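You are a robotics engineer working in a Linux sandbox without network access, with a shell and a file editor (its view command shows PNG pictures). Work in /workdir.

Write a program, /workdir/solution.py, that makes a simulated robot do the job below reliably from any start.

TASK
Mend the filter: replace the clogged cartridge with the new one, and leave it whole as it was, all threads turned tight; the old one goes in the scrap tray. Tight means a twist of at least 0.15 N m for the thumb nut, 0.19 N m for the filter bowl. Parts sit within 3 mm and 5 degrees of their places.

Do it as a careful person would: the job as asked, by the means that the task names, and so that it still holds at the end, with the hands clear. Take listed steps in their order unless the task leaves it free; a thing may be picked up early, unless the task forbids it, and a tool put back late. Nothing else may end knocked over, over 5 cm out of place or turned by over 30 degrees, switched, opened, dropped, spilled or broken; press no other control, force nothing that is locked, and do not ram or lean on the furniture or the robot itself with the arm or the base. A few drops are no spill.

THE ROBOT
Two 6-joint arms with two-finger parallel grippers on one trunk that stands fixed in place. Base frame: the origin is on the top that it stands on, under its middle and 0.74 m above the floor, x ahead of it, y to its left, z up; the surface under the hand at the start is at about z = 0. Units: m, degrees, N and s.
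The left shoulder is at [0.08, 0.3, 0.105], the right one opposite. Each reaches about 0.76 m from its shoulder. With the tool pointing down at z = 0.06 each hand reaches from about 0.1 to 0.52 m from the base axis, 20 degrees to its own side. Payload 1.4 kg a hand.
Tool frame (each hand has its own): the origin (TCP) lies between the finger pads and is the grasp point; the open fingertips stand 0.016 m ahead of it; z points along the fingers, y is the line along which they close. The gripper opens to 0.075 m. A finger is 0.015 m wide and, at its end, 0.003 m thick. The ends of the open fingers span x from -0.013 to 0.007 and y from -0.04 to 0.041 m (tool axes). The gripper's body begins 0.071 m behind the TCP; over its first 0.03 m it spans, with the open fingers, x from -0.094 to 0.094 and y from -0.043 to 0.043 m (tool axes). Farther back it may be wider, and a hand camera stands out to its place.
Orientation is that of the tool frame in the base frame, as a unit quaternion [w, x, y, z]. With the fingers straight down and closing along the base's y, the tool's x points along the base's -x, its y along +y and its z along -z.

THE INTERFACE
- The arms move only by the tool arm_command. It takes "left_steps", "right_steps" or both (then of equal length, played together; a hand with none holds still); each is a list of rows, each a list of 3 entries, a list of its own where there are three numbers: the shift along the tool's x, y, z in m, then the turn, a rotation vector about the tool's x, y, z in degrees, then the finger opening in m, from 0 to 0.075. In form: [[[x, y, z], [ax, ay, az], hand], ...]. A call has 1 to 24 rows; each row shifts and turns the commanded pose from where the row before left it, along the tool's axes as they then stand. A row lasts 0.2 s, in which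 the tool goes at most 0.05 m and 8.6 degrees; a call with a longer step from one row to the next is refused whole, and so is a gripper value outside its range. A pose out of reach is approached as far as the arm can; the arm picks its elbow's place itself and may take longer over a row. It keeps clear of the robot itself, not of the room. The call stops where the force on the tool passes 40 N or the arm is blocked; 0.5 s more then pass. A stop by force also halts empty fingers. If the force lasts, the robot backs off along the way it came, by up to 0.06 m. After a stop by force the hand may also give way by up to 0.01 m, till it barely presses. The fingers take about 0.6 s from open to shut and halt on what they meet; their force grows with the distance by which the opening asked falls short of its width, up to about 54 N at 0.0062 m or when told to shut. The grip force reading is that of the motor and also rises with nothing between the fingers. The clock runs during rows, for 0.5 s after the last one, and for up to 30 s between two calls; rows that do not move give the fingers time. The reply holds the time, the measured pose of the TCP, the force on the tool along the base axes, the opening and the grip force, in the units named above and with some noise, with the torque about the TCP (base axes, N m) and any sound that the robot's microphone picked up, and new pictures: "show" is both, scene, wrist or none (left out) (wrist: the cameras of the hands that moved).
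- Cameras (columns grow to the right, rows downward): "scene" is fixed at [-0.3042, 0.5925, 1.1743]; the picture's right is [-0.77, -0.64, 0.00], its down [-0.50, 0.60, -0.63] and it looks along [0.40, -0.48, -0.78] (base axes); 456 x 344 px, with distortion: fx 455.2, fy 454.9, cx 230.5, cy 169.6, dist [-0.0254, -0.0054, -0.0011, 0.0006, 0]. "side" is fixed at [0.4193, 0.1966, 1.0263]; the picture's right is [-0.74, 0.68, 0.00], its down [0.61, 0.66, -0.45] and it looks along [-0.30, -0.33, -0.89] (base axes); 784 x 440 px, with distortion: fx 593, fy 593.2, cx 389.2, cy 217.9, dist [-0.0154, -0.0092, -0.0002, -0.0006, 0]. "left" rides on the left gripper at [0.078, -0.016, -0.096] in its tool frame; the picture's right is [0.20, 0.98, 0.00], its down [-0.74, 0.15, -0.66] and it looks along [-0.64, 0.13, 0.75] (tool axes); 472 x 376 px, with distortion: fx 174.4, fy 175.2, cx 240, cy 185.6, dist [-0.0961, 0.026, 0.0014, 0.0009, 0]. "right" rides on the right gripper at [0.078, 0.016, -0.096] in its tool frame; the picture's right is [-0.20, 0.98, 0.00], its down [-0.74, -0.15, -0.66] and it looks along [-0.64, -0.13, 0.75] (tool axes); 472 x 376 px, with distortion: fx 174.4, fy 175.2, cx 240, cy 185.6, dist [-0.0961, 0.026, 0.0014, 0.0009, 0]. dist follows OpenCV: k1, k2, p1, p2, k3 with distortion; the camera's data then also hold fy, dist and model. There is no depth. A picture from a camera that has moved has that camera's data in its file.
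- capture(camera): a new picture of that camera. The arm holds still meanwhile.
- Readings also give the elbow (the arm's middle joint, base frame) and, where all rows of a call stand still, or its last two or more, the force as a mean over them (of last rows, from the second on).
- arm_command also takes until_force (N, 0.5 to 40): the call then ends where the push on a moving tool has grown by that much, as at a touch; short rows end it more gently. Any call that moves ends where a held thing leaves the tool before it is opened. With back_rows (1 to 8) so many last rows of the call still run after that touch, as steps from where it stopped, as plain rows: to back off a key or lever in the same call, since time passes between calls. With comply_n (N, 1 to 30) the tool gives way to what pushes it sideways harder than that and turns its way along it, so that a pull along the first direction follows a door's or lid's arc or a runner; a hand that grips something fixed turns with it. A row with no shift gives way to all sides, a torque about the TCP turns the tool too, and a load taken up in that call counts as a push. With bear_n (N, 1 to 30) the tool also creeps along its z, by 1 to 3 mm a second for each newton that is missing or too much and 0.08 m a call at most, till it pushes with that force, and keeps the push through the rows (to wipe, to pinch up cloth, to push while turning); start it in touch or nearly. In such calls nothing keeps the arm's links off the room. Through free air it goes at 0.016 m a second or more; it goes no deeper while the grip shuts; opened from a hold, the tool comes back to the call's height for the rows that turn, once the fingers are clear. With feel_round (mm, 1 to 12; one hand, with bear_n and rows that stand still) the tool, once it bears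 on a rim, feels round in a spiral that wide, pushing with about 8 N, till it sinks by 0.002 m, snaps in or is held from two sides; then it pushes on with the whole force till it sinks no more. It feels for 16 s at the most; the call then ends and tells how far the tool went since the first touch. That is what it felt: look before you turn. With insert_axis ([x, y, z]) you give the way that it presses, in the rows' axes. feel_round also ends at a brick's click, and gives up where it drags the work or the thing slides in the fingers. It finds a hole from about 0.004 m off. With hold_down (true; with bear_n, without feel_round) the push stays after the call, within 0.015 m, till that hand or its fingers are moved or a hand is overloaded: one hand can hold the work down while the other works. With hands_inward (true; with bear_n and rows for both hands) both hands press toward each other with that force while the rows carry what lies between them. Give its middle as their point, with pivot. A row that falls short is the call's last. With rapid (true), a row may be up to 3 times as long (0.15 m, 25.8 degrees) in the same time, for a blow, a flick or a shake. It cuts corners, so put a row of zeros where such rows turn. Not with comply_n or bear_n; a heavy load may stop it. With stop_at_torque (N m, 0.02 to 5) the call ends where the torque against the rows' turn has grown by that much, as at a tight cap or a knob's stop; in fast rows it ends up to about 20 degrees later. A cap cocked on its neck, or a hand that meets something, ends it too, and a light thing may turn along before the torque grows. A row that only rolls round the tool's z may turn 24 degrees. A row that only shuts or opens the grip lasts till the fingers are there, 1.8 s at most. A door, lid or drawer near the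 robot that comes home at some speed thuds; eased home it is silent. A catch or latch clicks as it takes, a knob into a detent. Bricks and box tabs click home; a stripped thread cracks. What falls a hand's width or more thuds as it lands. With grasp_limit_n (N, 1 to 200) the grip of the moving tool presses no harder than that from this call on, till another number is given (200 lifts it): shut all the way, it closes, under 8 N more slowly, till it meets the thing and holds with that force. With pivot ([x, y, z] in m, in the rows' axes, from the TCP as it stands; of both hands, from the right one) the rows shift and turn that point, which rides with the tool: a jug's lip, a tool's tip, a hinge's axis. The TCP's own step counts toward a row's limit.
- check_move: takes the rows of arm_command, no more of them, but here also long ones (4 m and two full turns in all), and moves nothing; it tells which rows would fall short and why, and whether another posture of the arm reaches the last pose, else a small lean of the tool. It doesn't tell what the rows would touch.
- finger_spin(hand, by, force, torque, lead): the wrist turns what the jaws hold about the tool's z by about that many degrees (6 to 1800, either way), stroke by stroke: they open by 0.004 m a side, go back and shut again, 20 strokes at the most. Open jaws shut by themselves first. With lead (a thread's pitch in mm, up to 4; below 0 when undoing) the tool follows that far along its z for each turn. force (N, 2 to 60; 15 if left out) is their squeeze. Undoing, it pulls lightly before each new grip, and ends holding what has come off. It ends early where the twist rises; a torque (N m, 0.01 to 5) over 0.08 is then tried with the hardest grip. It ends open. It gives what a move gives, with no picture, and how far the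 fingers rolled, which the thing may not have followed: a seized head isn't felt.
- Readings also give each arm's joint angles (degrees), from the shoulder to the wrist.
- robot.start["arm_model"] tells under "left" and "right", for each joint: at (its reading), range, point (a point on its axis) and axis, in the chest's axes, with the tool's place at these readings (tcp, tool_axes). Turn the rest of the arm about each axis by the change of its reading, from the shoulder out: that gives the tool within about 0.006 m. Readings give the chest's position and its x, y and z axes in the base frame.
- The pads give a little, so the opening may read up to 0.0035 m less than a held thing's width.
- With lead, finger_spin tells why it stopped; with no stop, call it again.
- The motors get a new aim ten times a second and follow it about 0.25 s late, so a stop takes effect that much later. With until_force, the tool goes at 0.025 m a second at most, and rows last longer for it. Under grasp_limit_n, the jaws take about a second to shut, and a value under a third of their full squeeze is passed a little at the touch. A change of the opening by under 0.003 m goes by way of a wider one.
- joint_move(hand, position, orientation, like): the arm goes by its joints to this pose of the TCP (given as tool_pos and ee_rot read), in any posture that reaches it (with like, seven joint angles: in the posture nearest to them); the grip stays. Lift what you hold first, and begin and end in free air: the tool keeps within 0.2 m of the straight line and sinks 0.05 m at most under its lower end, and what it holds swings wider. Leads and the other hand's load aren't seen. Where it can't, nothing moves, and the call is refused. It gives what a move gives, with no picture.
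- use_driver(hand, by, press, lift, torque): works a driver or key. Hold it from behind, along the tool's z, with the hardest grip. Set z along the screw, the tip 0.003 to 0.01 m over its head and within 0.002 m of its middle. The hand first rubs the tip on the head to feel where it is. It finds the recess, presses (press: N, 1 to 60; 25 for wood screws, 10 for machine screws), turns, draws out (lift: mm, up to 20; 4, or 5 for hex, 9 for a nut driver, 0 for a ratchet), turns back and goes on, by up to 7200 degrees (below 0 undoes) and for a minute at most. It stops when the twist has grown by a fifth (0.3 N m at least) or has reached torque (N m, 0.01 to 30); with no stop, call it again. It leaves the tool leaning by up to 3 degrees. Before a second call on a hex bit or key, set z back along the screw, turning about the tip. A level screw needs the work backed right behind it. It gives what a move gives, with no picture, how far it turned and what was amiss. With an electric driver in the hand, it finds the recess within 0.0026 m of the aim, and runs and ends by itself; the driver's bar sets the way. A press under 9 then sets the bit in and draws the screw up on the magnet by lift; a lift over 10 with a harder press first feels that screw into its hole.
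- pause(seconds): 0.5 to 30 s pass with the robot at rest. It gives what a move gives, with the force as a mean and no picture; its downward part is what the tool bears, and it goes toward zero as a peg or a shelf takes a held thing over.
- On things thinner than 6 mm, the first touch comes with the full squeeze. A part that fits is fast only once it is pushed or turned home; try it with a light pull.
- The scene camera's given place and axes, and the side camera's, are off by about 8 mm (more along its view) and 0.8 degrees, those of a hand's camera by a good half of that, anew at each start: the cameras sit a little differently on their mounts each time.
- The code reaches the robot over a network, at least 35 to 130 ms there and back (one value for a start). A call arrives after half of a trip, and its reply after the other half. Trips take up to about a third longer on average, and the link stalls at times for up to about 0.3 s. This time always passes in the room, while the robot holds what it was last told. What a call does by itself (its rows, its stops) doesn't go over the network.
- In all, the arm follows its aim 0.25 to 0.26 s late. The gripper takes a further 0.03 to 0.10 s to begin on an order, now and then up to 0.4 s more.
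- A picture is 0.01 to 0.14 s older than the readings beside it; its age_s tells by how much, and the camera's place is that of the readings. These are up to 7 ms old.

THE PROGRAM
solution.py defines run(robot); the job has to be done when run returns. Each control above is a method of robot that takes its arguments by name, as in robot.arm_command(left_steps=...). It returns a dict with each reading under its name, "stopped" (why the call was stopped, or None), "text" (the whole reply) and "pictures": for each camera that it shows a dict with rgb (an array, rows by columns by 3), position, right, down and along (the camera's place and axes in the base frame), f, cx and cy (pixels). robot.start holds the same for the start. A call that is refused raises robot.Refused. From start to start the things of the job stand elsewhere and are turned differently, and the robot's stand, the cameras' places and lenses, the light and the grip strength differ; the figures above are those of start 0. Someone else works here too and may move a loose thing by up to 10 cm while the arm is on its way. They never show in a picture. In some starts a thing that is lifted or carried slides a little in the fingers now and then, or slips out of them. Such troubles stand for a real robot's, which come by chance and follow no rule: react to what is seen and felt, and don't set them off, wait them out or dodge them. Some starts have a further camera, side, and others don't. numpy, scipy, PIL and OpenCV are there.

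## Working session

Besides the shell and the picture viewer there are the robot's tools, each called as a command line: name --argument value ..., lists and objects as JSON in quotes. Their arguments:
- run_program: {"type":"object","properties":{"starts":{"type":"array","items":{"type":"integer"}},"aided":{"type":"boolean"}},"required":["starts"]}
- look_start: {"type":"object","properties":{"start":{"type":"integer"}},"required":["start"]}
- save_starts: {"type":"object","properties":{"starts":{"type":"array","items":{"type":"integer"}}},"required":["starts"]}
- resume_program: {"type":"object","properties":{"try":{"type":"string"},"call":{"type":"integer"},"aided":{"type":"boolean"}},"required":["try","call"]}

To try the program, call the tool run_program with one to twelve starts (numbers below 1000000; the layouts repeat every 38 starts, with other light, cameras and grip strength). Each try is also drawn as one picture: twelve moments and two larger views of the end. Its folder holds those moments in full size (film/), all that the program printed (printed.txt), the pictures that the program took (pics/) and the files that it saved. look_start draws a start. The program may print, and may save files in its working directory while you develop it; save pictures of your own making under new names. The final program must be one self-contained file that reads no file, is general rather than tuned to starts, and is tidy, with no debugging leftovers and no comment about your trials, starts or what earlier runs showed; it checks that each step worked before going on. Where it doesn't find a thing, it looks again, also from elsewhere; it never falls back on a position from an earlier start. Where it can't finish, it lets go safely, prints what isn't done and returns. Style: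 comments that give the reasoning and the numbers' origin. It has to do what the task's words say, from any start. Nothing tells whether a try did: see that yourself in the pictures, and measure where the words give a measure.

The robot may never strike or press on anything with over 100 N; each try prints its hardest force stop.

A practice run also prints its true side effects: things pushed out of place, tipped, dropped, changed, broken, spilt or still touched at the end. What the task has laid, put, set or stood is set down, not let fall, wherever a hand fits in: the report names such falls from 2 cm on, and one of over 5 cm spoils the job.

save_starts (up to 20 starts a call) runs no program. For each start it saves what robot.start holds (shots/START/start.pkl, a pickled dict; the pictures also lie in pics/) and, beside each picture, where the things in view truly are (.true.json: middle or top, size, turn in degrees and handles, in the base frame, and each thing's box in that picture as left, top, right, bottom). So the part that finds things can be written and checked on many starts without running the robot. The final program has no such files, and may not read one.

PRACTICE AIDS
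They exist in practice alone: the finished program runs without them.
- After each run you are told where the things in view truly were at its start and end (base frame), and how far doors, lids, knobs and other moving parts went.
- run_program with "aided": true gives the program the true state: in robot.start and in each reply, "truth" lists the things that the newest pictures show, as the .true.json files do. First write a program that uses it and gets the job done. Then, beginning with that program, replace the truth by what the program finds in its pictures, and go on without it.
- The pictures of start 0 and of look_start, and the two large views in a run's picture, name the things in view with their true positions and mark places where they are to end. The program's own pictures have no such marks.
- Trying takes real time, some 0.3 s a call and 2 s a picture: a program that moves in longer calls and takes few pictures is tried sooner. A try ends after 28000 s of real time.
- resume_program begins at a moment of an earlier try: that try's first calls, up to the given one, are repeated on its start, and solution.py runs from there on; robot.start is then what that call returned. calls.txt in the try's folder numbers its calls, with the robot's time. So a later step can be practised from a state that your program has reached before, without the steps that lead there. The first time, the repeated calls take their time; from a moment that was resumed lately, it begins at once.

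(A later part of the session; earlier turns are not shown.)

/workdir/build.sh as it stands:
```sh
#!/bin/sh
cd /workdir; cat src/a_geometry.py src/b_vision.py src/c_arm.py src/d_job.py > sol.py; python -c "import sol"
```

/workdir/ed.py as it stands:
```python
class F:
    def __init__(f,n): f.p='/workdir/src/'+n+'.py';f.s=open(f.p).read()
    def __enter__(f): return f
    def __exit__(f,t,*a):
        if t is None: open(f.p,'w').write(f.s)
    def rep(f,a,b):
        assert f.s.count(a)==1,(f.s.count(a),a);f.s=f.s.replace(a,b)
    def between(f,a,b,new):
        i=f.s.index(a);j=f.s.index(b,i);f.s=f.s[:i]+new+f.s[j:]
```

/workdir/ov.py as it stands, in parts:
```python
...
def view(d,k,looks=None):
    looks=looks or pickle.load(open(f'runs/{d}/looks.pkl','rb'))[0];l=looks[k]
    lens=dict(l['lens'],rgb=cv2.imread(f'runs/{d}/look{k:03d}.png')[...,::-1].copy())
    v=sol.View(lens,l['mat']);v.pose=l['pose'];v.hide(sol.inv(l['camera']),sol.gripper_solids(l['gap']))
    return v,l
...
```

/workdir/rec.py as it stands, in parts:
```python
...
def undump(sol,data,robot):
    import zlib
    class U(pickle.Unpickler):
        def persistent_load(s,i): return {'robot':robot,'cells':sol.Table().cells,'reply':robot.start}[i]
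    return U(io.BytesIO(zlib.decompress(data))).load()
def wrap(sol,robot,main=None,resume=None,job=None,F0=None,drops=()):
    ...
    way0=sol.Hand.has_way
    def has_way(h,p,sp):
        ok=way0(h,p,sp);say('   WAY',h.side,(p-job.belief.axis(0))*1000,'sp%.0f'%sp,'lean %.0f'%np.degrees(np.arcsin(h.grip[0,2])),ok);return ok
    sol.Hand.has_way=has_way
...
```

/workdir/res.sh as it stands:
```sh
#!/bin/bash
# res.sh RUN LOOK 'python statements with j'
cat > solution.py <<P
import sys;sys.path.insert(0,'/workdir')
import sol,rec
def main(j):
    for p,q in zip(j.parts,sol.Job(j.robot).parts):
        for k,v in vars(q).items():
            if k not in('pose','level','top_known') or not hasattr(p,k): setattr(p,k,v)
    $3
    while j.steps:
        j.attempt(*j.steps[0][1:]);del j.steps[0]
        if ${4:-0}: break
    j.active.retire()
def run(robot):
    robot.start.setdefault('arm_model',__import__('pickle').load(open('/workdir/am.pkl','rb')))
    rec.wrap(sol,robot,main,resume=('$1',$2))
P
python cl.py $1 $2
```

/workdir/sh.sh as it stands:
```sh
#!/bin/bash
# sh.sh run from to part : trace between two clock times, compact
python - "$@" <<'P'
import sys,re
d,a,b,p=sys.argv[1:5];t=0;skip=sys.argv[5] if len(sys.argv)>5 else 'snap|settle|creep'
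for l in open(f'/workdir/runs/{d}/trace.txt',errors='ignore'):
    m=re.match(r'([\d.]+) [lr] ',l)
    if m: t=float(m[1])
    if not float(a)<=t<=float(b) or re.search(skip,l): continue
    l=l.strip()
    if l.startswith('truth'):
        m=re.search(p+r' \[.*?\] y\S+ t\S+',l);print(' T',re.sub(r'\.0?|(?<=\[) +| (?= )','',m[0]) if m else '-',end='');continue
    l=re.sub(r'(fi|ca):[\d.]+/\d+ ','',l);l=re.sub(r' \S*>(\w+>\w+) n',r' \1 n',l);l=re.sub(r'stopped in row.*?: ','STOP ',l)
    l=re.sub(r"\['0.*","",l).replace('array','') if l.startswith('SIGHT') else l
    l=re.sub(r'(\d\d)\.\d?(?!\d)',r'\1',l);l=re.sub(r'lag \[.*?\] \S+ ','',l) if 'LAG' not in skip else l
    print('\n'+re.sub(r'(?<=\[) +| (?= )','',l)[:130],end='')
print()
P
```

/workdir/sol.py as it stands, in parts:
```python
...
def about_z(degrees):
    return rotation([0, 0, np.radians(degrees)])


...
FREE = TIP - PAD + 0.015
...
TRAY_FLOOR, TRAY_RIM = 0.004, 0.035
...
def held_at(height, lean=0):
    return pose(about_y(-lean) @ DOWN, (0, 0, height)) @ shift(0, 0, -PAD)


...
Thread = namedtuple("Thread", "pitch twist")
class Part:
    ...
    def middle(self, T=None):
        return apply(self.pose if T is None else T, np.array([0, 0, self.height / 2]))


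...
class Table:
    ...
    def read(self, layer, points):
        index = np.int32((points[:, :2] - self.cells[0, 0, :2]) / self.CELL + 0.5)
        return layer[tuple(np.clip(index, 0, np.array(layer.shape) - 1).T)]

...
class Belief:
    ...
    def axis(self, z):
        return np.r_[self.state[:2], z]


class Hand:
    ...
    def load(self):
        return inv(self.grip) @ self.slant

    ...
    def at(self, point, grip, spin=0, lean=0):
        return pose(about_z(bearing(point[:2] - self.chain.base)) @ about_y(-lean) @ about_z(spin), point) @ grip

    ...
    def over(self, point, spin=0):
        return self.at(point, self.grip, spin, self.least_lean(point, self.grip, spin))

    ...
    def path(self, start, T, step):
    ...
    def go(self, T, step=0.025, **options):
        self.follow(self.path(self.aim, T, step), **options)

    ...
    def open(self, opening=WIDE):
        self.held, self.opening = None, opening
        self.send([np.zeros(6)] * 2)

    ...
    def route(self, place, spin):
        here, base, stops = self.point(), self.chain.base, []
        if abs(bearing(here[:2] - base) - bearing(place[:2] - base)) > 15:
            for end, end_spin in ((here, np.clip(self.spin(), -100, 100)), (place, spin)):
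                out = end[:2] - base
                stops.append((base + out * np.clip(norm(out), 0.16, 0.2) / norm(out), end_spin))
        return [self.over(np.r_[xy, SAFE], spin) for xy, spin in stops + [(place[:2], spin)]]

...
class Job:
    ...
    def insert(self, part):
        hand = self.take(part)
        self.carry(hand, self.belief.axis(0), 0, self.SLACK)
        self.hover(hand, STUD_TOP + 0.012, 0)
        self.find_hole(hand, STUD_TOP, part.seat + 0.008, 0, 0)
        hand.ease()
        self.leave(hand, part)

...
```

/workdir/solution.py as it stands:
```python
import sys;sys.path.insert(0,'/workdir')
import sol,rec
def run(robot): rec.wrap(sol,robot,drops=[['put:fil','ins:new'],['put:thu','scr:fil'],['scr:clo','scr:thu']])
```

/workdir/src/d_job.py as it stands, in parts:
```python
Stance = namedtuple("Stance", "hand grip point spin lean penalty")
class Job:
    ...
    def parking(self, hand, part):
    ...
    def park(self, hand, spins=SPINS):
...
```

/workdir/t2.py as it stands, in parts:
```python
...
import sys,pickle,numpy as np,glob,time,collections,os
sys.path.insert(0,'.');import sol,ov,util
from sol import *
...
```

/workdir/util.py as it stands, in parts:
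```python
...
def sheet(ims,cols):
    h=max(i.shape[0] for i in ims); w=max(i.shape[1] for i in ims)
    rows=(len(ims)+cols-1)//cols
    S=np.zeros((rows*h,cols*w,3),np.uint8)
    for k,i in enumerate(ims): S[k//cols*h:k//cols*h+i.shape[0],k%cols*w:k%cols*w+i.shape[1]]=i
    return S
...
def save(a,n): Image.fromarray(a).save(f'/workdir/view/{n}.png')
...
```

View /workdir/view/ov.png

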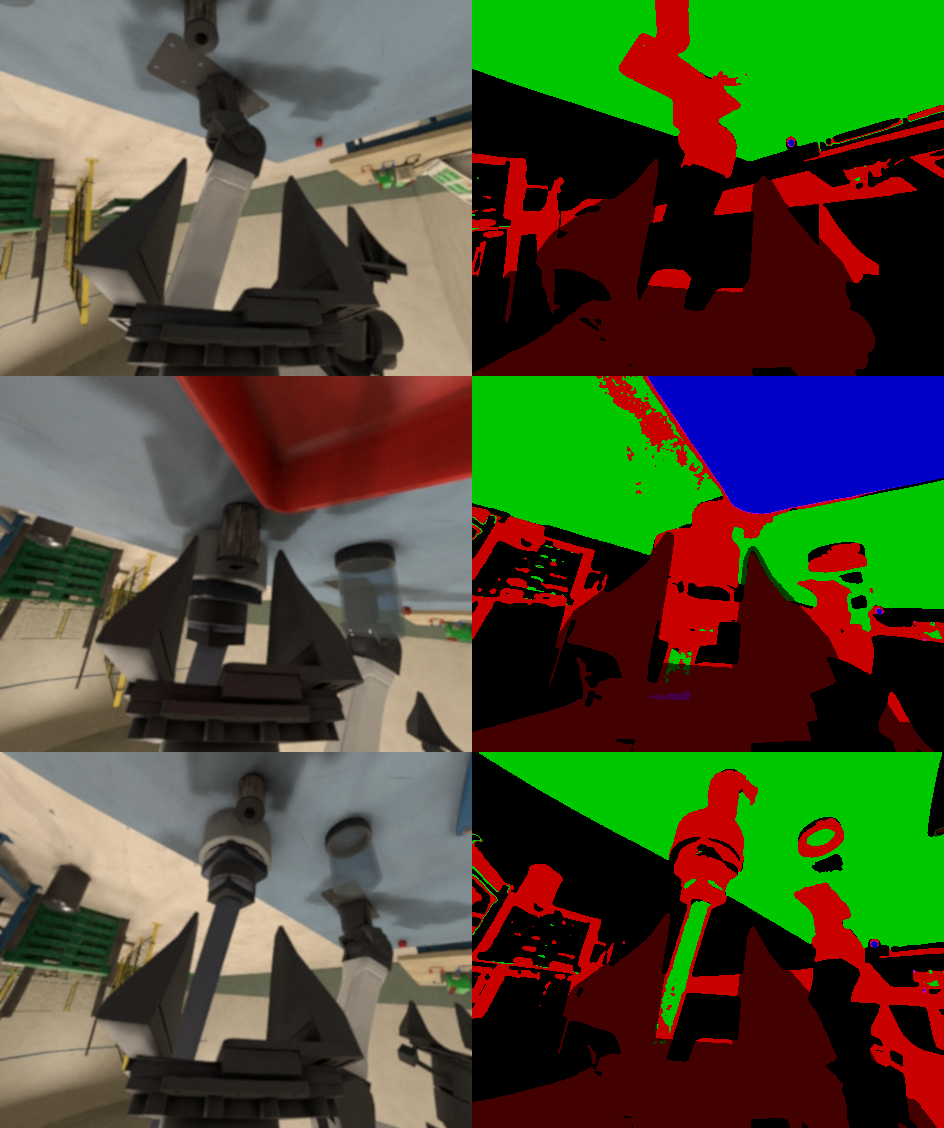

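```bash
cd /workdir && cp -r src bak/src_039 && python - <<'E'
from ed import F
with F('a_geometry') as f:
    f.rep("from contextlib import suppress\n","from contextlib import suppress\nfrom copy import copy\n")
with F('c_arm') as f:
    f.between("    def has_way(self, point, spin):","        except Mishap:",'''    def has_way(self, grip, point, spin):
        trial, aims = copy(self), [self.aim]
        trial.grip = grip
        try:
            for T in trial.route(point, spin) + [self.at(point, grip, spin)]:
                aims += self.path(aims[-1], T, 0.04)
''')
with F('d_job') as f:
    f.rep('''                hand.grip = grip
                if hand.has_way(point, spin):''','''                if hand.has_way(grip, point, spin):''')
    f.rep("        hand, _, point, spin, _, _ = stance\n        planned, seen","        hand, hand.grip, point, spin, _, _ = stance\n        planned, seen")
    f.rep("self.park(hand, (90, -90))","self.park(hand, held_at(FREE, self.TIPPED * np.sign(hand.load()[0, 2])))")
    f.rep("def park(self, hand, spins=SPINS):","def park(self, hand, next_grip=None):")
    f.rep('''            stances = [Stance(hand, hand.grip, place, spin, None, -300 * score)
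                       for place, score in self.parking(hand, part) for spin in spins]''','''            stances = [Stance(hand, hand.grip if next_grip is None else next_grip, place, spin, None, -300 * score)
                       for place, score in self.parking(hand, part) for spin in self.SPINS]''')
E
sed -i 's/def has_way(h,p,sp):/def has_way(h,g,p,sp):/; s/ok=way0(h,p,sp)/ok=way0(h,g,p,sp)/; s/np.arcsin(h.grip\[0,2\])),ok/np.arcsin(g[0,2])),ok/' rec.py && ./build.sh && grep -n "hand, hand.grip, point" src/d_job.py; time python t2.py '039_start77,030_start42' 1 th | tail -30
```

```text
209:        hand, hand.grip, point, spin, _, _ = stance
start42 11 thumb nut missed, d 0.26
start42 14 thumb nut missed, d 0.32
start42 16 thumb nut missed, d 0.32
start42 18 thumb nut missed, d 0.34
start77 11 thumb nut missed, d 0.26
start77 13 thumb nut missed, d 0.31
start77 15 thumb nut missed, d 0.31
start77 17 thumb nut missed, d 0.33
thumb nut {'none': 22, 'miss': 8}
s per sight 0.4623943249384562
real	0m14.439s
user	0m14.421s
sys	0m0.132s
```

```bash
cd /workdir && python - <<'E'
from ed import F
with F('d_job') as f:
    f.rep("        hand, hand.grip, point, spin, _, _ = stance\n","        hand, grip, point, spin, _, _ = stance\n        hand.grip = grip\n")
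E
./build.sh; cp sol.py bak/sol_040a.py
(OUT=b_a.pkl MAP=m1 python t2.py '03[0369]_*' 1 th > a.txt 2>&1 &) ; sleep 5
python - <<'E'
from ed import F
with F('b_vision') as f:
    f.rep('''                       "grey": (warmth > 0.1) & (redness < 0.65) & (light < -0.15)}
''','''                       "grey": (warmth > 0.1) & (redness < 0.65) & (light < -0.15)}
        small, wide = (cv2.GaussianBlur(red - green, (0, 0), sigma) for sigma in (1, 8))
        self.colour["red dot"] = self.colour["red"] & (small > wide + 2)
''')
with F('a_geometry') as f:
    f.rep('"red" if colour == "red" else "dull")]','"dull" if colour == "grey" else "red")]')
with F('d_job') as f:
    f.rep('Thread(0.001, 0.15), "red")','Thread(0.001, 0.15), "red dot")')
    f.rep("places[norm((places - self.tray)[:, :2], axis=1) < 0.06, 2] = TRAY_FLOOR","places[(norm((places - self.tray)[:, :2], axis=1) < 0.09) & ~table.read(table.bare, places), 2] = TRAY_FLOOR")
E
./build.sh; python t2.py '039_start77,030_start42' 1 th | tail -30
```

```text
start42 11 thumb nut missed, d 0.26
start42 18 thumb nut missed, d 0.34
start77 17 thumb nut missed, d 0.33
thumb nut {'none': 22, 'miss': 3, 'ok': 5}
thumb nut err [1.   1.67 1.69]
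thumb nut lying -score err [-1.48 -1.47 -1.47]
thumb nut up -score err [-1.67 -1.6  -1.58]
s per sight 0.6398158550262452
```

```bash
cd /workdir && (OUT=b_b.pkl MAP=m2 timeout 560 python t2.py '03[0369]_*' 1 th > b.txt 2>&1); tail -25 a.txt; echo ======; tail -25 b.txt
```

```text
start42 11 thumb nut missed, d 0.26
start42 14 thumb nut missed, d 0.32
start42 16 thumb nut missed, d 0.32
start42 18 thumb nut missed, d 0.34
start53 26 thumb nut FALSE  q1.86 lying [ 25 192  13] d 0.45
start55 19 thumb nut turn  q1.98 up [  74 -318    6] d 0.47
start61 90 thumb nut turn  q2.03 up [   6 -197    6] d 0.15
start61 91 thumb nut turn  q1.89 up [   6 -195    6] d 0.26
start61 92 thumb nut turn  q1.98 up [   6 -197    6] d 0.15
Traceback (most recent call last):
  File "/workdir/t2.py", line 11, in <module>
    looks=pickle.load(open(d+'/looks.pkl','rb'))[0];known={};J.table=Table();seen=[]
                      ~~~~^^^^^^^^^^^^^^^^^^^^^
FileNotFoundError: [Errno 2] No such file or directory: 'runs/036_start1000/looks.pkl'
======
start42 11 thumb nut missed, d 0.26
start42 18 thumb nut missed, d 0.34
start53 26 thumb nut FALSE  q1.87 lying [ 24 184  16] d 0.44
start55 19 thumb nut turn  q1.98 up [  74 -318    6] d 0.47
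start55 31 thumb nut FALSE  q1.75 lying [ 39 394  13] d 0.65
start55 32 thumb nut FALSE  q1.65 lying [ 38 421  13] d 0.67
start61 90 thumb nut turn  q2.06 up [   6 -197    6] d 0.15
start61 91 thumb nut turn  q1.89 up [   6 -195    6] d 0.26
start61 92 thumb nut turn  q1.98 up [   6 -197    6] d 0.15
Traceback (most recent call last):
  File "/workdir/t2.py", line 11, in <module>
    looks=pickle.load(open(d+'/looks.pkl','rb'))[0];known={};J.table=Table();seen=[]
                      ~~~~^^^^^^^^^^^^^^^^^^^^^
FileNotFoundError: [Errno 2] No such file or directory: 'runs/036_start1000/looks.pkl'
```

```bash
cd /workdir && ls runs | cut -c1-3 | uniq -c | tail -14 | tr '\n' ' '; mkdir -p /tmp/olda && cp bak/sol_040a.py /tmp/olda/sol.py && sed "s#sys.path.insert(0,'.');import sol,ov,util#sys.path.insert(0,'.');sys.path.insert(0,'/tmp/olda');import sol,ov,util#" t2.py > t2a.py; (OUT=b_a.pkl MAP=m1 timeout 570 python t2a.py '033_*,039_*' 1 th > a.txt 2>&1 &) ; OUT=b_b.pkl MAP=m2 timeout 570 python t2.py '033_*,039_*' 1 th > b.txt 2>&1; sleep 3; tail -25 a.txt; echo ======; tail -25 b.txt
```

```text
      4 026      12 027      12 028      12 029       9 030       1 031       1 032      10 033       1 034       1 035      12 036       1 037       1 038      10 039 start53 26 thumb nut FALSE  q1.86 lying [ 25 192  13] d 0.45
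start55 19 thumb nut turn  q1.98 up [  74 -318    6] d 0.47
start61 90 thumb nut turn  q2.03 up [   6 -197    6] d 0.15
start61 91 thumb nut turn  q1.89 up [   6 -195    6] d 0.26
start61 92 thumb nut turn  q1.98 up [   6 -197    6] d 0.15
start1009 43 thumb nut missed, d 0.33
start1009 44 thumb nut missed, d 0.39
start101 69 thumb nut turn  q1.87 lying [-163 -548   13] d 0.67
start77 11 thumb nut missed, d 0.26
start77 13 thumb nut missed, d 0.31
start77 15 thumb nut missed, d 0.31
start77 17 thumb nut missed, d 0.33
start80 51 thumb nut turn  q1.91 up [ 17 455   8] d 0.14
start80 52 thumb nut turn  q2.10 up [ 17 456   6] d 0.27
start80 53 thumb nut turn  q2.05 up [ 16 455   7] d 0.15
thumb nut {'none': 361, 'ok': 180, 'FALSE': 30, 'turn': 9, 'miss': 6}
thumb nut err [ 1.54  3.78 11.13]
thumb nut up -score err [-2.06 -1.9  -1.63]
thumb nut lying -score err [-1.84 -1.64 -1.45]
s per sight 0.6872210124246904
======
start53 26 thumb nut FALSE  q1.87 lying [ 24 184  16] d 0.44
start55 19 thumb nut turn  q1.98 up [  74 -318    6] d 0.47
start55 31 thumb nut FALSE  q1.75 lying [ 39 394  13] d 0.65
start55 32 thumb nut FALSE  q1.65 lying [ 38 421  13] d 0.67
start61 90 thumb nut turn  q2.06 up [   6 -197    6] d 0.15
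start61 91 thumb nut turn  q1.89 up [   6 -195    6] d 0.26
start61 92 thumb nut turn  q1.98 up [   6 -197    6] d 0.15
start1009 43 thumb nut missed, d 0.33
start1009 44 thumb nut missed, d 0.39
start101 69 thumb nut turn  q1.87 lying [-163 -548   13] d 0.67
start104 26 thumb nut FALSE  q1.64 lying [112 298  12] d 0.58
start104 27 thumb nut FALSE  q1.69 lying [113 307  13] d 0.58
start77 17 thumb nut missed, d 0.33
start80 51 thumb nut turn  q1.91 up [ 17 455   8] d 0.14
start80 52 thumb nut turn  q2.10 up [ 17 456   6] d 0.27
start80 53 thumb nut turn  q2.01 up [ 16 456   7] d 0.15
thumb nut {'none': 355, 'ok': 181, 'FALSE': 39, 'turn': 8, 'miss': 3}
thumb nut err [ 1.5   3.86 11.13]
thumb nut up -score err [-2.02 -1.89 -1.58]
thumb nut lying -score err [-1.8  -1.58 -1.54]
s per sight 0.6877979223231814
```

```bash
cd /workdir && python - <<'E'
from ed import F
with F('b_vision') as f:
    f.rep('''            gaps = [self.read(low, points) + z / 6, np.maximum(self.read(bare, points), z - TRAY_RIM)]
''','''            to_wall = abs(self.read(bare, points) + 0.01) - 0.01
            gaps = [self.read(low, points) + z / 6, np.maximum(to_wall, z - TRAY_RIM)]
''')
E
./build.sh; grep -n "LOOK\|>>>" runs/039_start77/trace.txt | sed -n 9,16p | cut -c1-120; echo; grep -n "LOOK\|>>>" runs/039_start102/trace.txt | cut -c1-60 | grep -A14 ">>>" | head -40
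```

```text
135:   LOOK 8 fixed fi:0.79/298 p [ -0.3  -0.4 151.5]  
141:   LOOK 9 fixed fi:0.79/339 p [ -0.1   0.5 110.3]  
227:   LOOK 10 fixed fi:1.00/33 fi:0.83/290 p [ -1.6   0.3 147.3] held [-0.2  0.2 21.8  0.1]
232:>>> Another go: DROP put:thu travel tilt 0 z 150.
236:   LOOK 11 fixed fi:0.81/271 p [ 17.4 151.7 139.6]  
247:   LOOK 12 fixed fi:0.86/289 p [  0.9  -0.8 150.9]  
256:   LOOK 13 fixed fi:0.92/194 p [-22.9 133.4 191.2]  
266:   LOOK 14 fixed fi:0.94/149 p [ -23.3 -234.3  188.9]  

117:>>> Another go: DROP put:fil travel tilt 21 z 148.
121:   LOOK 5 fixed fi:0.89/161 p [-149.4   90.9  172.2]  
130:   LOOK 6 fixed fi:0.87/293 p [  2.2   0.6 151.6]  
134:   LOOK 7 fixed fi:0.89/293 p [  1.5   0.6 150.4]  
148:   LOOK 8 fixed fi:0.82/263 p [  1.   -0.1 151.2]  
157:   LOOK 9 fixed fi:0.83/311 p [  0.5  -0.3 110.2]  
249:   LOOK 10 fixed fi:0.60/30 fi:0.93/28 fi:1.00/27 fi:1.0
255:   LOOK 11 fixed fi:1.00/28 fi:0.87/236 p [-155.4    6.9
261:   LOOK 12 fixed fi:1.00/27 fi:0.70/290 p [-153.8    6.4
276:   LOOK 13 fixed fi:0.69/256 fi:0.69/256 fi:0.70/256 p [
290:   LOOK 14 fixed fi:0.88/298 p [  1.    1.4 150.5]  
298:   LOOK 15 fixed fi:0.87/334 p [  0.5  -0.1 106.2]  
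311:   LOOK 16 fixed fi:1.00/48 fi:0.89/291 p [  0.9  -1.6 1
317:   LOOK 17 fixed fi:1.00/48 fi:0.93/213 p [-17.  245.7 1
322:   LOOK 18 fixed fi:1.00/48 fi:0.83/221 p [-10.4 234.6  
--
1160:>>> Another go: stopped in row 1 (left hand): the arm w
1165:   LOOK 96 fixed fi:0.94/206 p [-173.6  115.6  148. ]  
1174:   LOOK 97 fixed fi:0.88/290 p [  0.6  -0.8 151.4]  
1202:   LOOK 98 fixed fi:0.94/149 p [-173.5  114.   152.4]  
1208:   LOOK 99 fixed fi:0.82/127 p [-178.   114.9   56.8]  
1213:   LOOK 100 fixed fi:0.85/132 p [-178.6  116.3   -1.3] 
1224:   LOOK 101 fixed fi:1.00/36 fi:0.84/161 p [-180.4  120
1228:   LOOK 102 fixed fi:1.00/36 fi:0.86/165 p [-175.9  117
1234:   LOOK 103 fixed fi:0.97/35 fi:0.84/151 p [-175.2  113
1247:   LOOK 104 fixed fi:0.88/133 p [-176.2  115.3   91.4] 
1267:   LOOK 105 fixed fi:0.89/153 p [-174.2  121.2  155. ] 
1273:   LOOK 106 fixed fi:0.83/139 p [-174.   122.5   60.8] 
1279:   LOOK 107 fixed fi:0.84/149 p [-175.1  123.4   -3.1] 
1284:   LOOK 108 fixed fi:0.90/141 p [-175.4  122.7  145.7] 
1308:   LOOK 109 fixed fi:1.00/84 p [-168.5  118.4  152.9]  
```

```bash
cd /workdir && ./res.sh 039_start77 11 'del j.steps[0:max(0,len(j.steps)-5)];j.recover(j.nut)' 1; cat cl.py
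```

```text
293.6 recover
204 292.8 s arm_command
205 293.6 s arm_command
"""cl.py RUN LOOK -> call number of that look"""
import sys,pickle,re
l=pickle.load(open(f'runs/{sys.argv[1]}/looks.pkl','rb'))[0][int(sys.argv[2])]
L=open(f'runs/{sys.argv[1]}/calls.txt').read().split('\n');print(l['clock'],l['stack'])
for x in L:
    n=re.findall(r'[\d.]+',x)
    if len(n)>1 and abs(float(n[1])-l['clock'])<1.2: print(x[:100])
```

resume_program --try "039_start77" --call 205 --aided true

```text
start 77: the program ran to its end; ended at 396 s after 67 calls; force stops 0; side effects: none; picture: runs/040_start77/film.png
truly, at the start (base frame, m): cartridge middle [0.337, 0.106, 0.022], turned 2.0 degrees; thumb nut middle [0.22, 0.05, 0.103], turned -90.0 degrees; filter bowl middle [0.22, 0.05, 0.084], turned -90.0 degrees; clogged cartridge middle [0.22, 0.05, 0.074], turned -90.0 degrees; scrap top [0.221, 0.242, 0.004], turned -85.0 degrees; scrap tray middle [0.221, 0.242, 0.018], turned -85.0 degrees; leaflet middle [0.537, 0.106, 0.133], turned -71.0 degrees; dust mask middle [0.6, 0.55, 0.032], turned -70.0 degrees
truly, at the end (base frame, m): cartridge middle [0.337, 0.106, 0.022], turned 2.0 degrees; thumb nut middle [0.236, 0.202, 0.011], turned -53.0 degrees; filter bowl middle [0.082, 0.11, 0.042], turned -41.0 degrees; clogged cartridge middle [0.22, 0.05, 0.074], turned -90.0 degrees; scrap top [0.221, 0.242, 0.004], turned -85.0 degrees; scrap tray middle [0.221, 0.242, 0.018], turned -85.0 degrees
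cpu 8 clock 396 looks 10
```

```bash
cd /workdir && python - <<'E'
from ed import F
with F('d_job') as f:
    f.rep('''        if part.pose is None or norm((part.middle() - self.belief.axis(0))[:2]) < 0.14:
''','''        needed = (self.belief.axis(0), 0.14), (self.tray, 0.08)
        if part.pose is None or any(norm((part.middle() - place)[:2]) < radius for place, radius in needed):
''')
E
./build.sh; ./res.sh 039_start77 11 'del j.steps[0:max(0,len(j.steps)-5)];j.recover(j.nut)' 1 >/dev/null
```

```text
(no output)
```

resume_program --try "039_start77" --call 205 --aided true

```text
start 77: the program ran to its end; ended at 856 s after 372 calls; force stops 0; side effects: none; picture: runs/041_start77/film.png
truly, at the start (base frame, m): cartridge middle [0.337, 0.106, 0.022], turned 2.0 degrees; thumb nut middle [0.22, 0.05, 0.103], turned -90.0 degrees; filter bowl middle [0.22, 0.05, 0.084], turned -90.0 degrees; clogged cartridge middle [0.22, 0.05, 0.074], turned -90.0 degrees; scrap top [0.221, 0.242, 0.004], turned -85.0 degrees; scrap tray middle [0.221, 0.242, 0.018], turned -85.0 degrees; leaflet middle [0.537, 0.106, 0.133], turned -71.0 degrees; dust mask middle [0.6, 0.55, 0.032], turned -70.0 degrees
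truly, at the end (base frame, m): cartridge middle [0.337, 0.106, 0.022], turned 2.0 degrees; thumb nut middle [0.236, 0.235, 0.011], turned -51.0 degrees; filter bowl middle [0.082, 0.11, 0.042], turned -41.0 degrees; clogged cartridge middle [0.22, 0.05, 0.074], turned -90.0 degrees; scrap top [0.219, 0.278, 0.004], turned -83.0 degrees; scrap tray middle [0.219, 0.278, 0.018], turned -83.0 degrees; leaflet middle [0.537, 0.106, 0.133], turned -71.0 degrees
the left arm was held back. @322
EXC Unfinished('the thumb nut could not be picked up') wrap>main>attempt>put_aside>take>pick
cpu 49 clock 856 looks 68
```

```bash
cd /workdir && ./sh.sh 041_start77 290 420 nut 'snap|settle|creep|LAG_' | cut -c1-170 | head -70
```

```text
294 l recover>ease n1 p [17 151 139] sp70 lag [-1.9 -1.1 -1.2] 0.3 F [1 -1 0] tz -0.00 op 56 0
295 l recover>open n2 p [17 151 139] sp70 lag [-1.9 -1.1 -1.2] 0.3 F [0 0 0] tz -0.02 op 56 0
296 l rise>go n1 p [17 151 147] sp70 lag [-0.5 -0.9 -2.3] 0.3 F [0 1 -2] tz 0.00 op 56 0
LOOK 0 fixed p [17 151 147] T nut [16 152 4] y-53 t0
298 l approach>open n2 p [17 151 148 ] sp70 lag [-0.8 -0.5 -1.4] 0.2 F [0 0 0] tz 0.02 op 75 0
299 l travel>go n1 p [15 151 149] sp70 lag [0.4 -1.2 -0.5] 0.1 F [0 1 0] tz 0.05 op 75 0
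303 l travel>go n13 p [-51 81 148] sp-0 lag [0.7 -0.2 -1.1] -0.1 F [0 1 0] tz 0.07 op 75 0
304 l travel>go n4 p [-1.5 1.7 150] sp-0 lag [-1.8 2. 0.6] 0.5 F [-2 6 -4] tz -0.02 op 75 0
305 l hover>go n1 p [-1.6 1.2 149] sp-0 lag [-1.7 1.4 -0.6] 0.3 F [-1 2 -2] tz -0.02 op 75 0
LOOK 1 fixed p [0.5 -0.4 150] T nut [16 152 4] y-53 t0
LEVEL thumb nut None ['0.08', '0.00']
SIGHT thumb nut (([17, 152 , 3.8]), 'up') 
SIGHT thumb nut False 
WAY left [17 152 -7.2] sp0 lean 0 True
CHOSE put_aside>take>pick thumb nut left room [57 -5. ]
310 l pick>open n2 p [0.5 -0.4 150] sp-0 lag [0.1 -0.1 0.3] 0.2 F [0 0 0] tz -0.00 op 75 0
312 l travel>go n4 p [-51 82 148] sp-0 lag [0.1 0.6 -1.8] -0.2 F [-1 2 -2] tz 0.04 op 75 0
313 l travel>go n5 p [15 152 148] sp-0 lag [0.4 -0.9 -1.3] 0.4 F [-4 1 -3] tz 0.05 op 75 0
314 l travel>go n1 p [17 151 149] sp-0 lag [0.2 -0.3 -0.4] 0.3 F [-1 -1 1] tz -0.01 op 75 0
LOOK 2 fixed p [17 151 149] T nut [16 152 4] y-53 t0
SIGHT thumb nut (([17 , 152 , 3.7]), 'up') 
318 l close_in>go n6 p [17 151 21] sp-0 lag [0.5 -0.7 3.7] 0.1 F [-1 2 6] tz -0.01 op 74 0
319 l close_in>open n2 p [16 150 21] sp0 lag [-0.3 -2. 3.8] 0.1 F [0 0 5] tz -0.03 op 55 0
LOOK 3 fixed p [16 149 23 ] T nut [20 158 4] y-52 t0
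SIGHT thumb nut (([19, 159, 3.6]), 'up') 
322 l close_in>go n3 p [16 150 20] sp2 lag [-3.2 -7.9 24] 0.6 F [0 0 24] tz -0.01 op 55 0
>>> Another go: the left arm was held back.
322 l recover>ease n1 p [16 150 21] sp2 lag [-3.3 -7.2 2.8] 0.4 F [-2 1 3] tz -0.04 op 56 0
323 l recover>open n2 p [16 150 21] sp2 lag [-3.2 -7.6 2.7] 0.4 F [-1 0 5] tz -0.04 op 56 0
326 l rise>go n9 p [15 149 148] sp2 lag [-0.2 -0.7 -1. ] 0.0 F [-1 1 -2] tz -0.02 op 55 0
LOOK 4 fixed p [16 149 149] T nut [20 158 4] y-52 t0
328 l approach>open n2 p [16 149 149] sp2 lag [-0.3 -0.8 -0.5] 0.0 F [-1 1 0] tz -0.02 op 74 0
329 l travel>go n1 p [14 149 149] sp2 lag [0.4 -1.5 -0.3] 0.0 F [-2 1 0] tz -0.04 op 74 0
330 l travel>go n5 p [-51 81 149] sp0 lag [0. -1.1 -0.2] -0.2 F [0 0 -1] tz -0.01 op 74 0
332 l travel>go n4 p [0.7 -0.4 149] sp0 lag [0.5 -0.4 -0.8] -0.0 F [3 -4 2] tz 0.06 op 74 0
333 l hover>go n1 p [0.3 -0.4 149 ] sp0 lag [0.2 -0.4 -0.9] -0.0 F [0 0 0] tz -0.02 op 74 0
LOOK 5 fixed p [-0.2 -0.2 150 ] T nut [20 158 4] y-52 t0
LEVEL thumb nut None ['0.04', '0.01']
SIGHT thumb nut (([20, 157, 3.8]), 'up') 
SIGHT thumb nut (([16, 149, 17]), 'lying 84') 
WAY left [20 157 -7.2] sp30 lean 0 True
CHOSE put_aside>take>pick thumb nut left room [67 -5. ]
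337 l pick>open n2 p [-0.2 -0.2 150] sp-0 lag [0.1 0.3 0.2] 0.1 F [-1 0 0] tz 0.02 op 74 0
339 l travel>go n4 p [-52 82 149] sp0 lag [-0.5 0.2 -0.6] -0.0 F [2 -4 3] tz -0.04 op 74 0
341 l travel>go n8 p [19 159 150] sp29 lag [1.6 0.3 0.6] 0.3 F [-2 0 0] tz -0.02 op 74 0
342 l travel>go n1 p [20 159 151 ] sp29 lag [0.3 1.2 0.9] 0.3 F [-2 -1 -1] tz 0.01 op 74 0
LOOK 6 fixed p [20 159 150] T nut [20 158 4] y-52 t0
SIGHT thumb nut (([20 , 157, 3.9]), 'up') 
345 l close_in>go n6 p [21 158 21] sp30 lag [1.5 1.1 4. ] 0.0 F [0 0 4] tz 0.01 op 74 0
346 l close_in>open n2 p [21 157 22] sp30 lag [1.7 0.3 4.4] 0.0 F [1 -1 2] tz 0.05 op 55 0
LOOK 7 fixed p [21 157 22] T nut [19 165 4] y-52 t0
SIGHT thumb nut False 
350 l rise>go n9 p [21 156 149] sp30 lag [-0.2 -0.9 -0.7] 0.1 F [4 0 2] tz -0.04 op 55 0
LOOK 8 fixed p [22 156 148] T nut [19 165 4] y-52 t0
SIGHT thumb nut (([19, 165, 3.8]), 'up') 
353 l retire>open n2 p [22 156 148] sp30 lag [0.2 -1.7 -0.9] 0.1 F [0 0 -1] tz -0.02 op 74 0
354 l retire>go n5 p [26 156 170 ] sp0 lag [0.8 1. -0.1] -0.5 F [2 -1 2] tz 0.03 op 74 0
356 l retire>go n3 p [-21 137 188] sp0 lag [1.3 0.2 -1.7] -0.4 F [2 0 1] tz 0.00 op 74 0
LOOK 9 fixed p [-21 137 189] T nut [19 165 4] y-52 t0
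SIGHT thumb nut (([19 , 165, 3.8]), 'up') 
358 l retire>open n2 p [-21 137 190] sp-0 lag [0.8 0.1 -0.9] -0.2 F [1 -1 0] tz 0.01 op 74 0
359 l retire>go n2 p [0.6 119 171] sp-0 lag [-0.7 1.6 1.8] 0.2 F [0 0 1] tz 0.02 op 74 0
362 l retire>go n13 p [-66 407 191 ] sp-0 lag [3.5 2.2 0.9] 0.5 F [2 1 2] tz -0.07 op 74 0
363 r retire>open n2 p [-70 -504 189] sp0 lag [-0.1 -1.2 -0.6] -0.0 F [0 0 1] tz 0.00 op 75 0
364 r retire>go n2 p [-56 -528 170] sp0 lag [-0.4 1. 0.9] -0.3 F [-1 0 1] tz -0.02 op 75 0
368 r retire>go n13 p [-22 -234 188] sp-0 lag [0.1 0.3 -1.8] 0.4 F [4 0 2] tz 0.00 op 75 0
LOOK 10 fixed p [-23 -233 188] T nut [19 165 4] y-52 t0
SIGHT thumb nut False 
370 r retire>open n2 p [-23 -233 188] sp-0 lag [-0.4 0.6 -1.2] 0.2 F [1 0 1] tz 0.01 op 75 0
```

```bash
cd /workdir && python - <<'E'
from ed import F
with F('d_job') as f:
    f.rep('''                hand.go(hand.over(target, spin))
                hand.open(part.opening)
''','''                hand.open(part.opening)
                hand.go(hand.over(target, spin))
''')
E
./build.sh; cat > q15.py <<'E'
import sys,pickle,numpy as np,cv2
sys.path.insert(0,'.');import sol,ov,util,rec
from sol import *
class R: start=util.load(0)
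d,k=sys.argv[1:3];v,l=ov.view(d,int(k));j=rec.undump(sol,l['job'],R)
im=np.uint8(j.table.bare[...,None]*[120,140,100]+j.table.low[...,None]*[0,0,110])
S=6;im=cv2.resize(im,None,fx=S,fy=S,interpolation=cv2.INTER_NEAREST)
for t in l['truth']:
    c=np.array(t['centre'])-l['F0']+[*l['state'][:2],0]
    px=lambda p:np.int32(((p[...,:2]-j.table.cells[0,0,:2])/.005+.5)*S)[...,::-1]
    if t['name']=='scrap tray':
        P=np.array([[-1,-1,0],[-1,1,0],[1,1,0],[1,-1,0]])*[.08,.06,0]@about_z(t['yaw']).T+c;cv2.polylines(im,[px(P).copy()],True,(255,0,0),1);cc=px(c)
    cv2.circle(im,tuple(int(x) for x in px(c)),5,(255,255,0),-1)
im=im[cc[1]-200:cc[1]+200,cc[0]-200:cc[0]+200]
util.save(util.sheet([im,v.lens['rgb']],2),'ov')
E
python q15.py 041_start77 0
```

```text
Traceback (most recent call last):
  File "/workdir/q15.py", line 9, in <module>
    c=np.array(t['centre'])-l['F0']+[*l['state'][:2],0]
               ~^^^^^^^^^^
KeyError: 'centre'
```

View /workdir/view/ov.png

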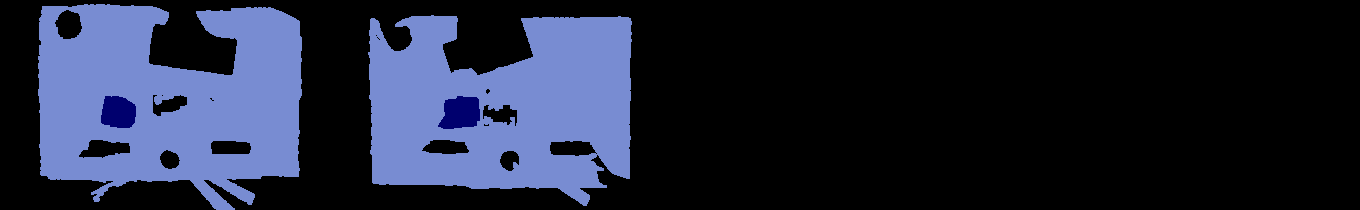

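```bash
cd /workdir && sed -i "s/^for t in l\['truth'\]:/for t in [t for t in l['truth'] if 'centre' in t]:/" q15.py && python q15.py 041_start77 0
```

```text
(no output)
```

View /workdir/view/ov.png

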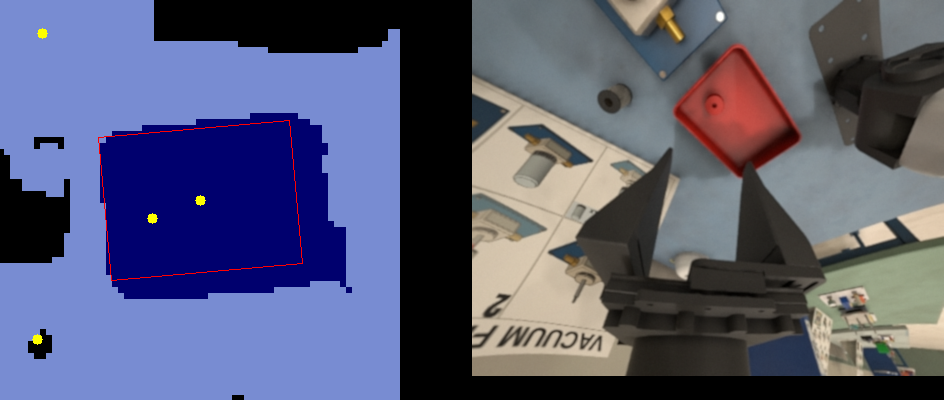

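resume_program --try "039_start77" --call 205 --aided true

```text
start 77: the program ran to its end; ended at 606 s after 219 calls; force stops 0; side effects: none; picture: runs/042_start77/film.png
truly, at the start (base frame, m): cartridge middle [0.337, 0.106, 0.022], turned 2.0 degrees; thumb nut middle [0.22, 0.05, 0.103], turned -90.0 degrees; filter bowl middle [0.22, 0.05, 0.084], turned -90.0 degrees; clogged cartridge middle [0.22, 0.05, 0.074], turned -90.0 degrees; scrap top [0.221, 0.242, 0.004], turned -85.0 degrees; scrap tray middle [0.221, 0.242, 0.018], turned -85.0 degrees; leaflet middle [0.537, 0.106, 0.133], turned -71.0 degrees; dust mask middle [0.6, 0.55, 0.032], turned -70.0 degrees
truly, at the end (base frame, m): cartridge middle [0.337, 0.106, 0.022], turned 2.0 degrees; thumb nut middle [0.268, 0.414, 0.007], turned 6.0 degrees; filter bowl middle [0.082, 0.11, 0.042], turned -41.0 degrees; clogged cartridge middle [0.22, 0.05, 0.074], turned -90.0 degrees; scrap top [0.228, 0.219, 0.004], turned -91.0 degrees; scrap tray middle [0.228, 0.219, 0.018], turned -91.0 degrees; leaflet middle [0.537, 0.106, 0.133], turned -71.0 degrees
stopped in row 1 (left hand): the force on the tool changed by as much @324
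cpu 31 clock 606 looks 46
```

```bash
cd /workdir && grep -n "LOOK 9[0-7] \|>>>" runs/039_start102/trace.txt | cut -c1-140; ./res.sh 039_start102 97 'print(len(j.steps));j.failed=[];j.recover(j.bowl)' 1
```

```text
117:>>> Another go: DROP put:fil travel tilt 21 z 148.
1117:   LOOK 90 fixed fi:0.95/207 p [-177.2  123.8  149.1]  
1123:   LOOK 91 fixed fi:0.81/250 p [-176.5  124.8   57.3]  
1129:   LOOK 92 fixed fi:0.87/111 p [-175.6  126.1   -2.2]  
1139:   LOOK 93 fixed fi:0.79/88 fi:0.94/230 p [-180.8  128.7  147.2] held [-1.  -0.  25.   0.9]
1143:   LOOK 94 fixed fi:0.88/87 fi:0.94/227 p [-177.3  118.4  147.4] held [-1.   0.  25.1  0.9]
1148:   LOOK 95 fixed fi:0.93/88 fi:0.79/164 p [-173.5  116.1   24.8] held [-1.1 -0.  25.3  1. ]
1160:>>> Another go: stopped in row 1 (left hand): the arm was blocked (arm near the robot's body); the commanded pose is now the measured o
1165:   LOOK 96 fixed fi:0.94/206 p [-173.6  115.6  148. ]  
1174:   LOOK 97 fixed fi:0.88/290 p [  0.6  -0.8 151.4]  
1170.1 recover>approach>hover
886 1169.3 s arm_command
887 1170.1 s arm_command
```

resume_program --try "039_start102" --call 887 --aided true

```text
start 102: the program ran to its end; ended at 1457 s after 216 calls; force stops 0; side effects: none; picture: runs/043_start102/film.png
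truly, at the start (base frame, m): cartridge middle [0.191, -0.086, 0.022], turned -91.0 degrees; thumb nut middle [0.27, 0.0, 0.103], turned -90.0 degrees; filter bowl middle [0.27, 0.0, 0.084], turned -90.0 degrees; clogged cartridge middle [0.27, 0.0, 0.074], turned -90.0 degrees; scrap top [0.256, 0.238, 0.004], turned -89.0 degrees; scrap tray middle [0.256, 0.238, 0.018], turned -89.0 degrees; leaflet middle [0.529, -0.061, 0.133], turned -77.0 degrees; dust mask middle [0.65, 0.5, 0.032], turned -70.0 degrees
truly, at the end (base frame, m): cartridge middle [0.269, -0.001, 0.074], turned -56.0 degrees; thumb nut middle [0.27, 0.0, 0.103], turned -109.0 degrees; filter bowl middle [0.27, 0.0, 0.084], turned -81.0 degrees; clogged cartridge middle [0.26, 0.232, 0.026], turned -61.0 degrees; scrap top [0.256, 0.238, 0.004], turned -89.0 degrees; scrap tray middle [0.256, 0.238, 0.018], turned -89.0 degrees
1
cpu 13 clock 1457 looks 28
```

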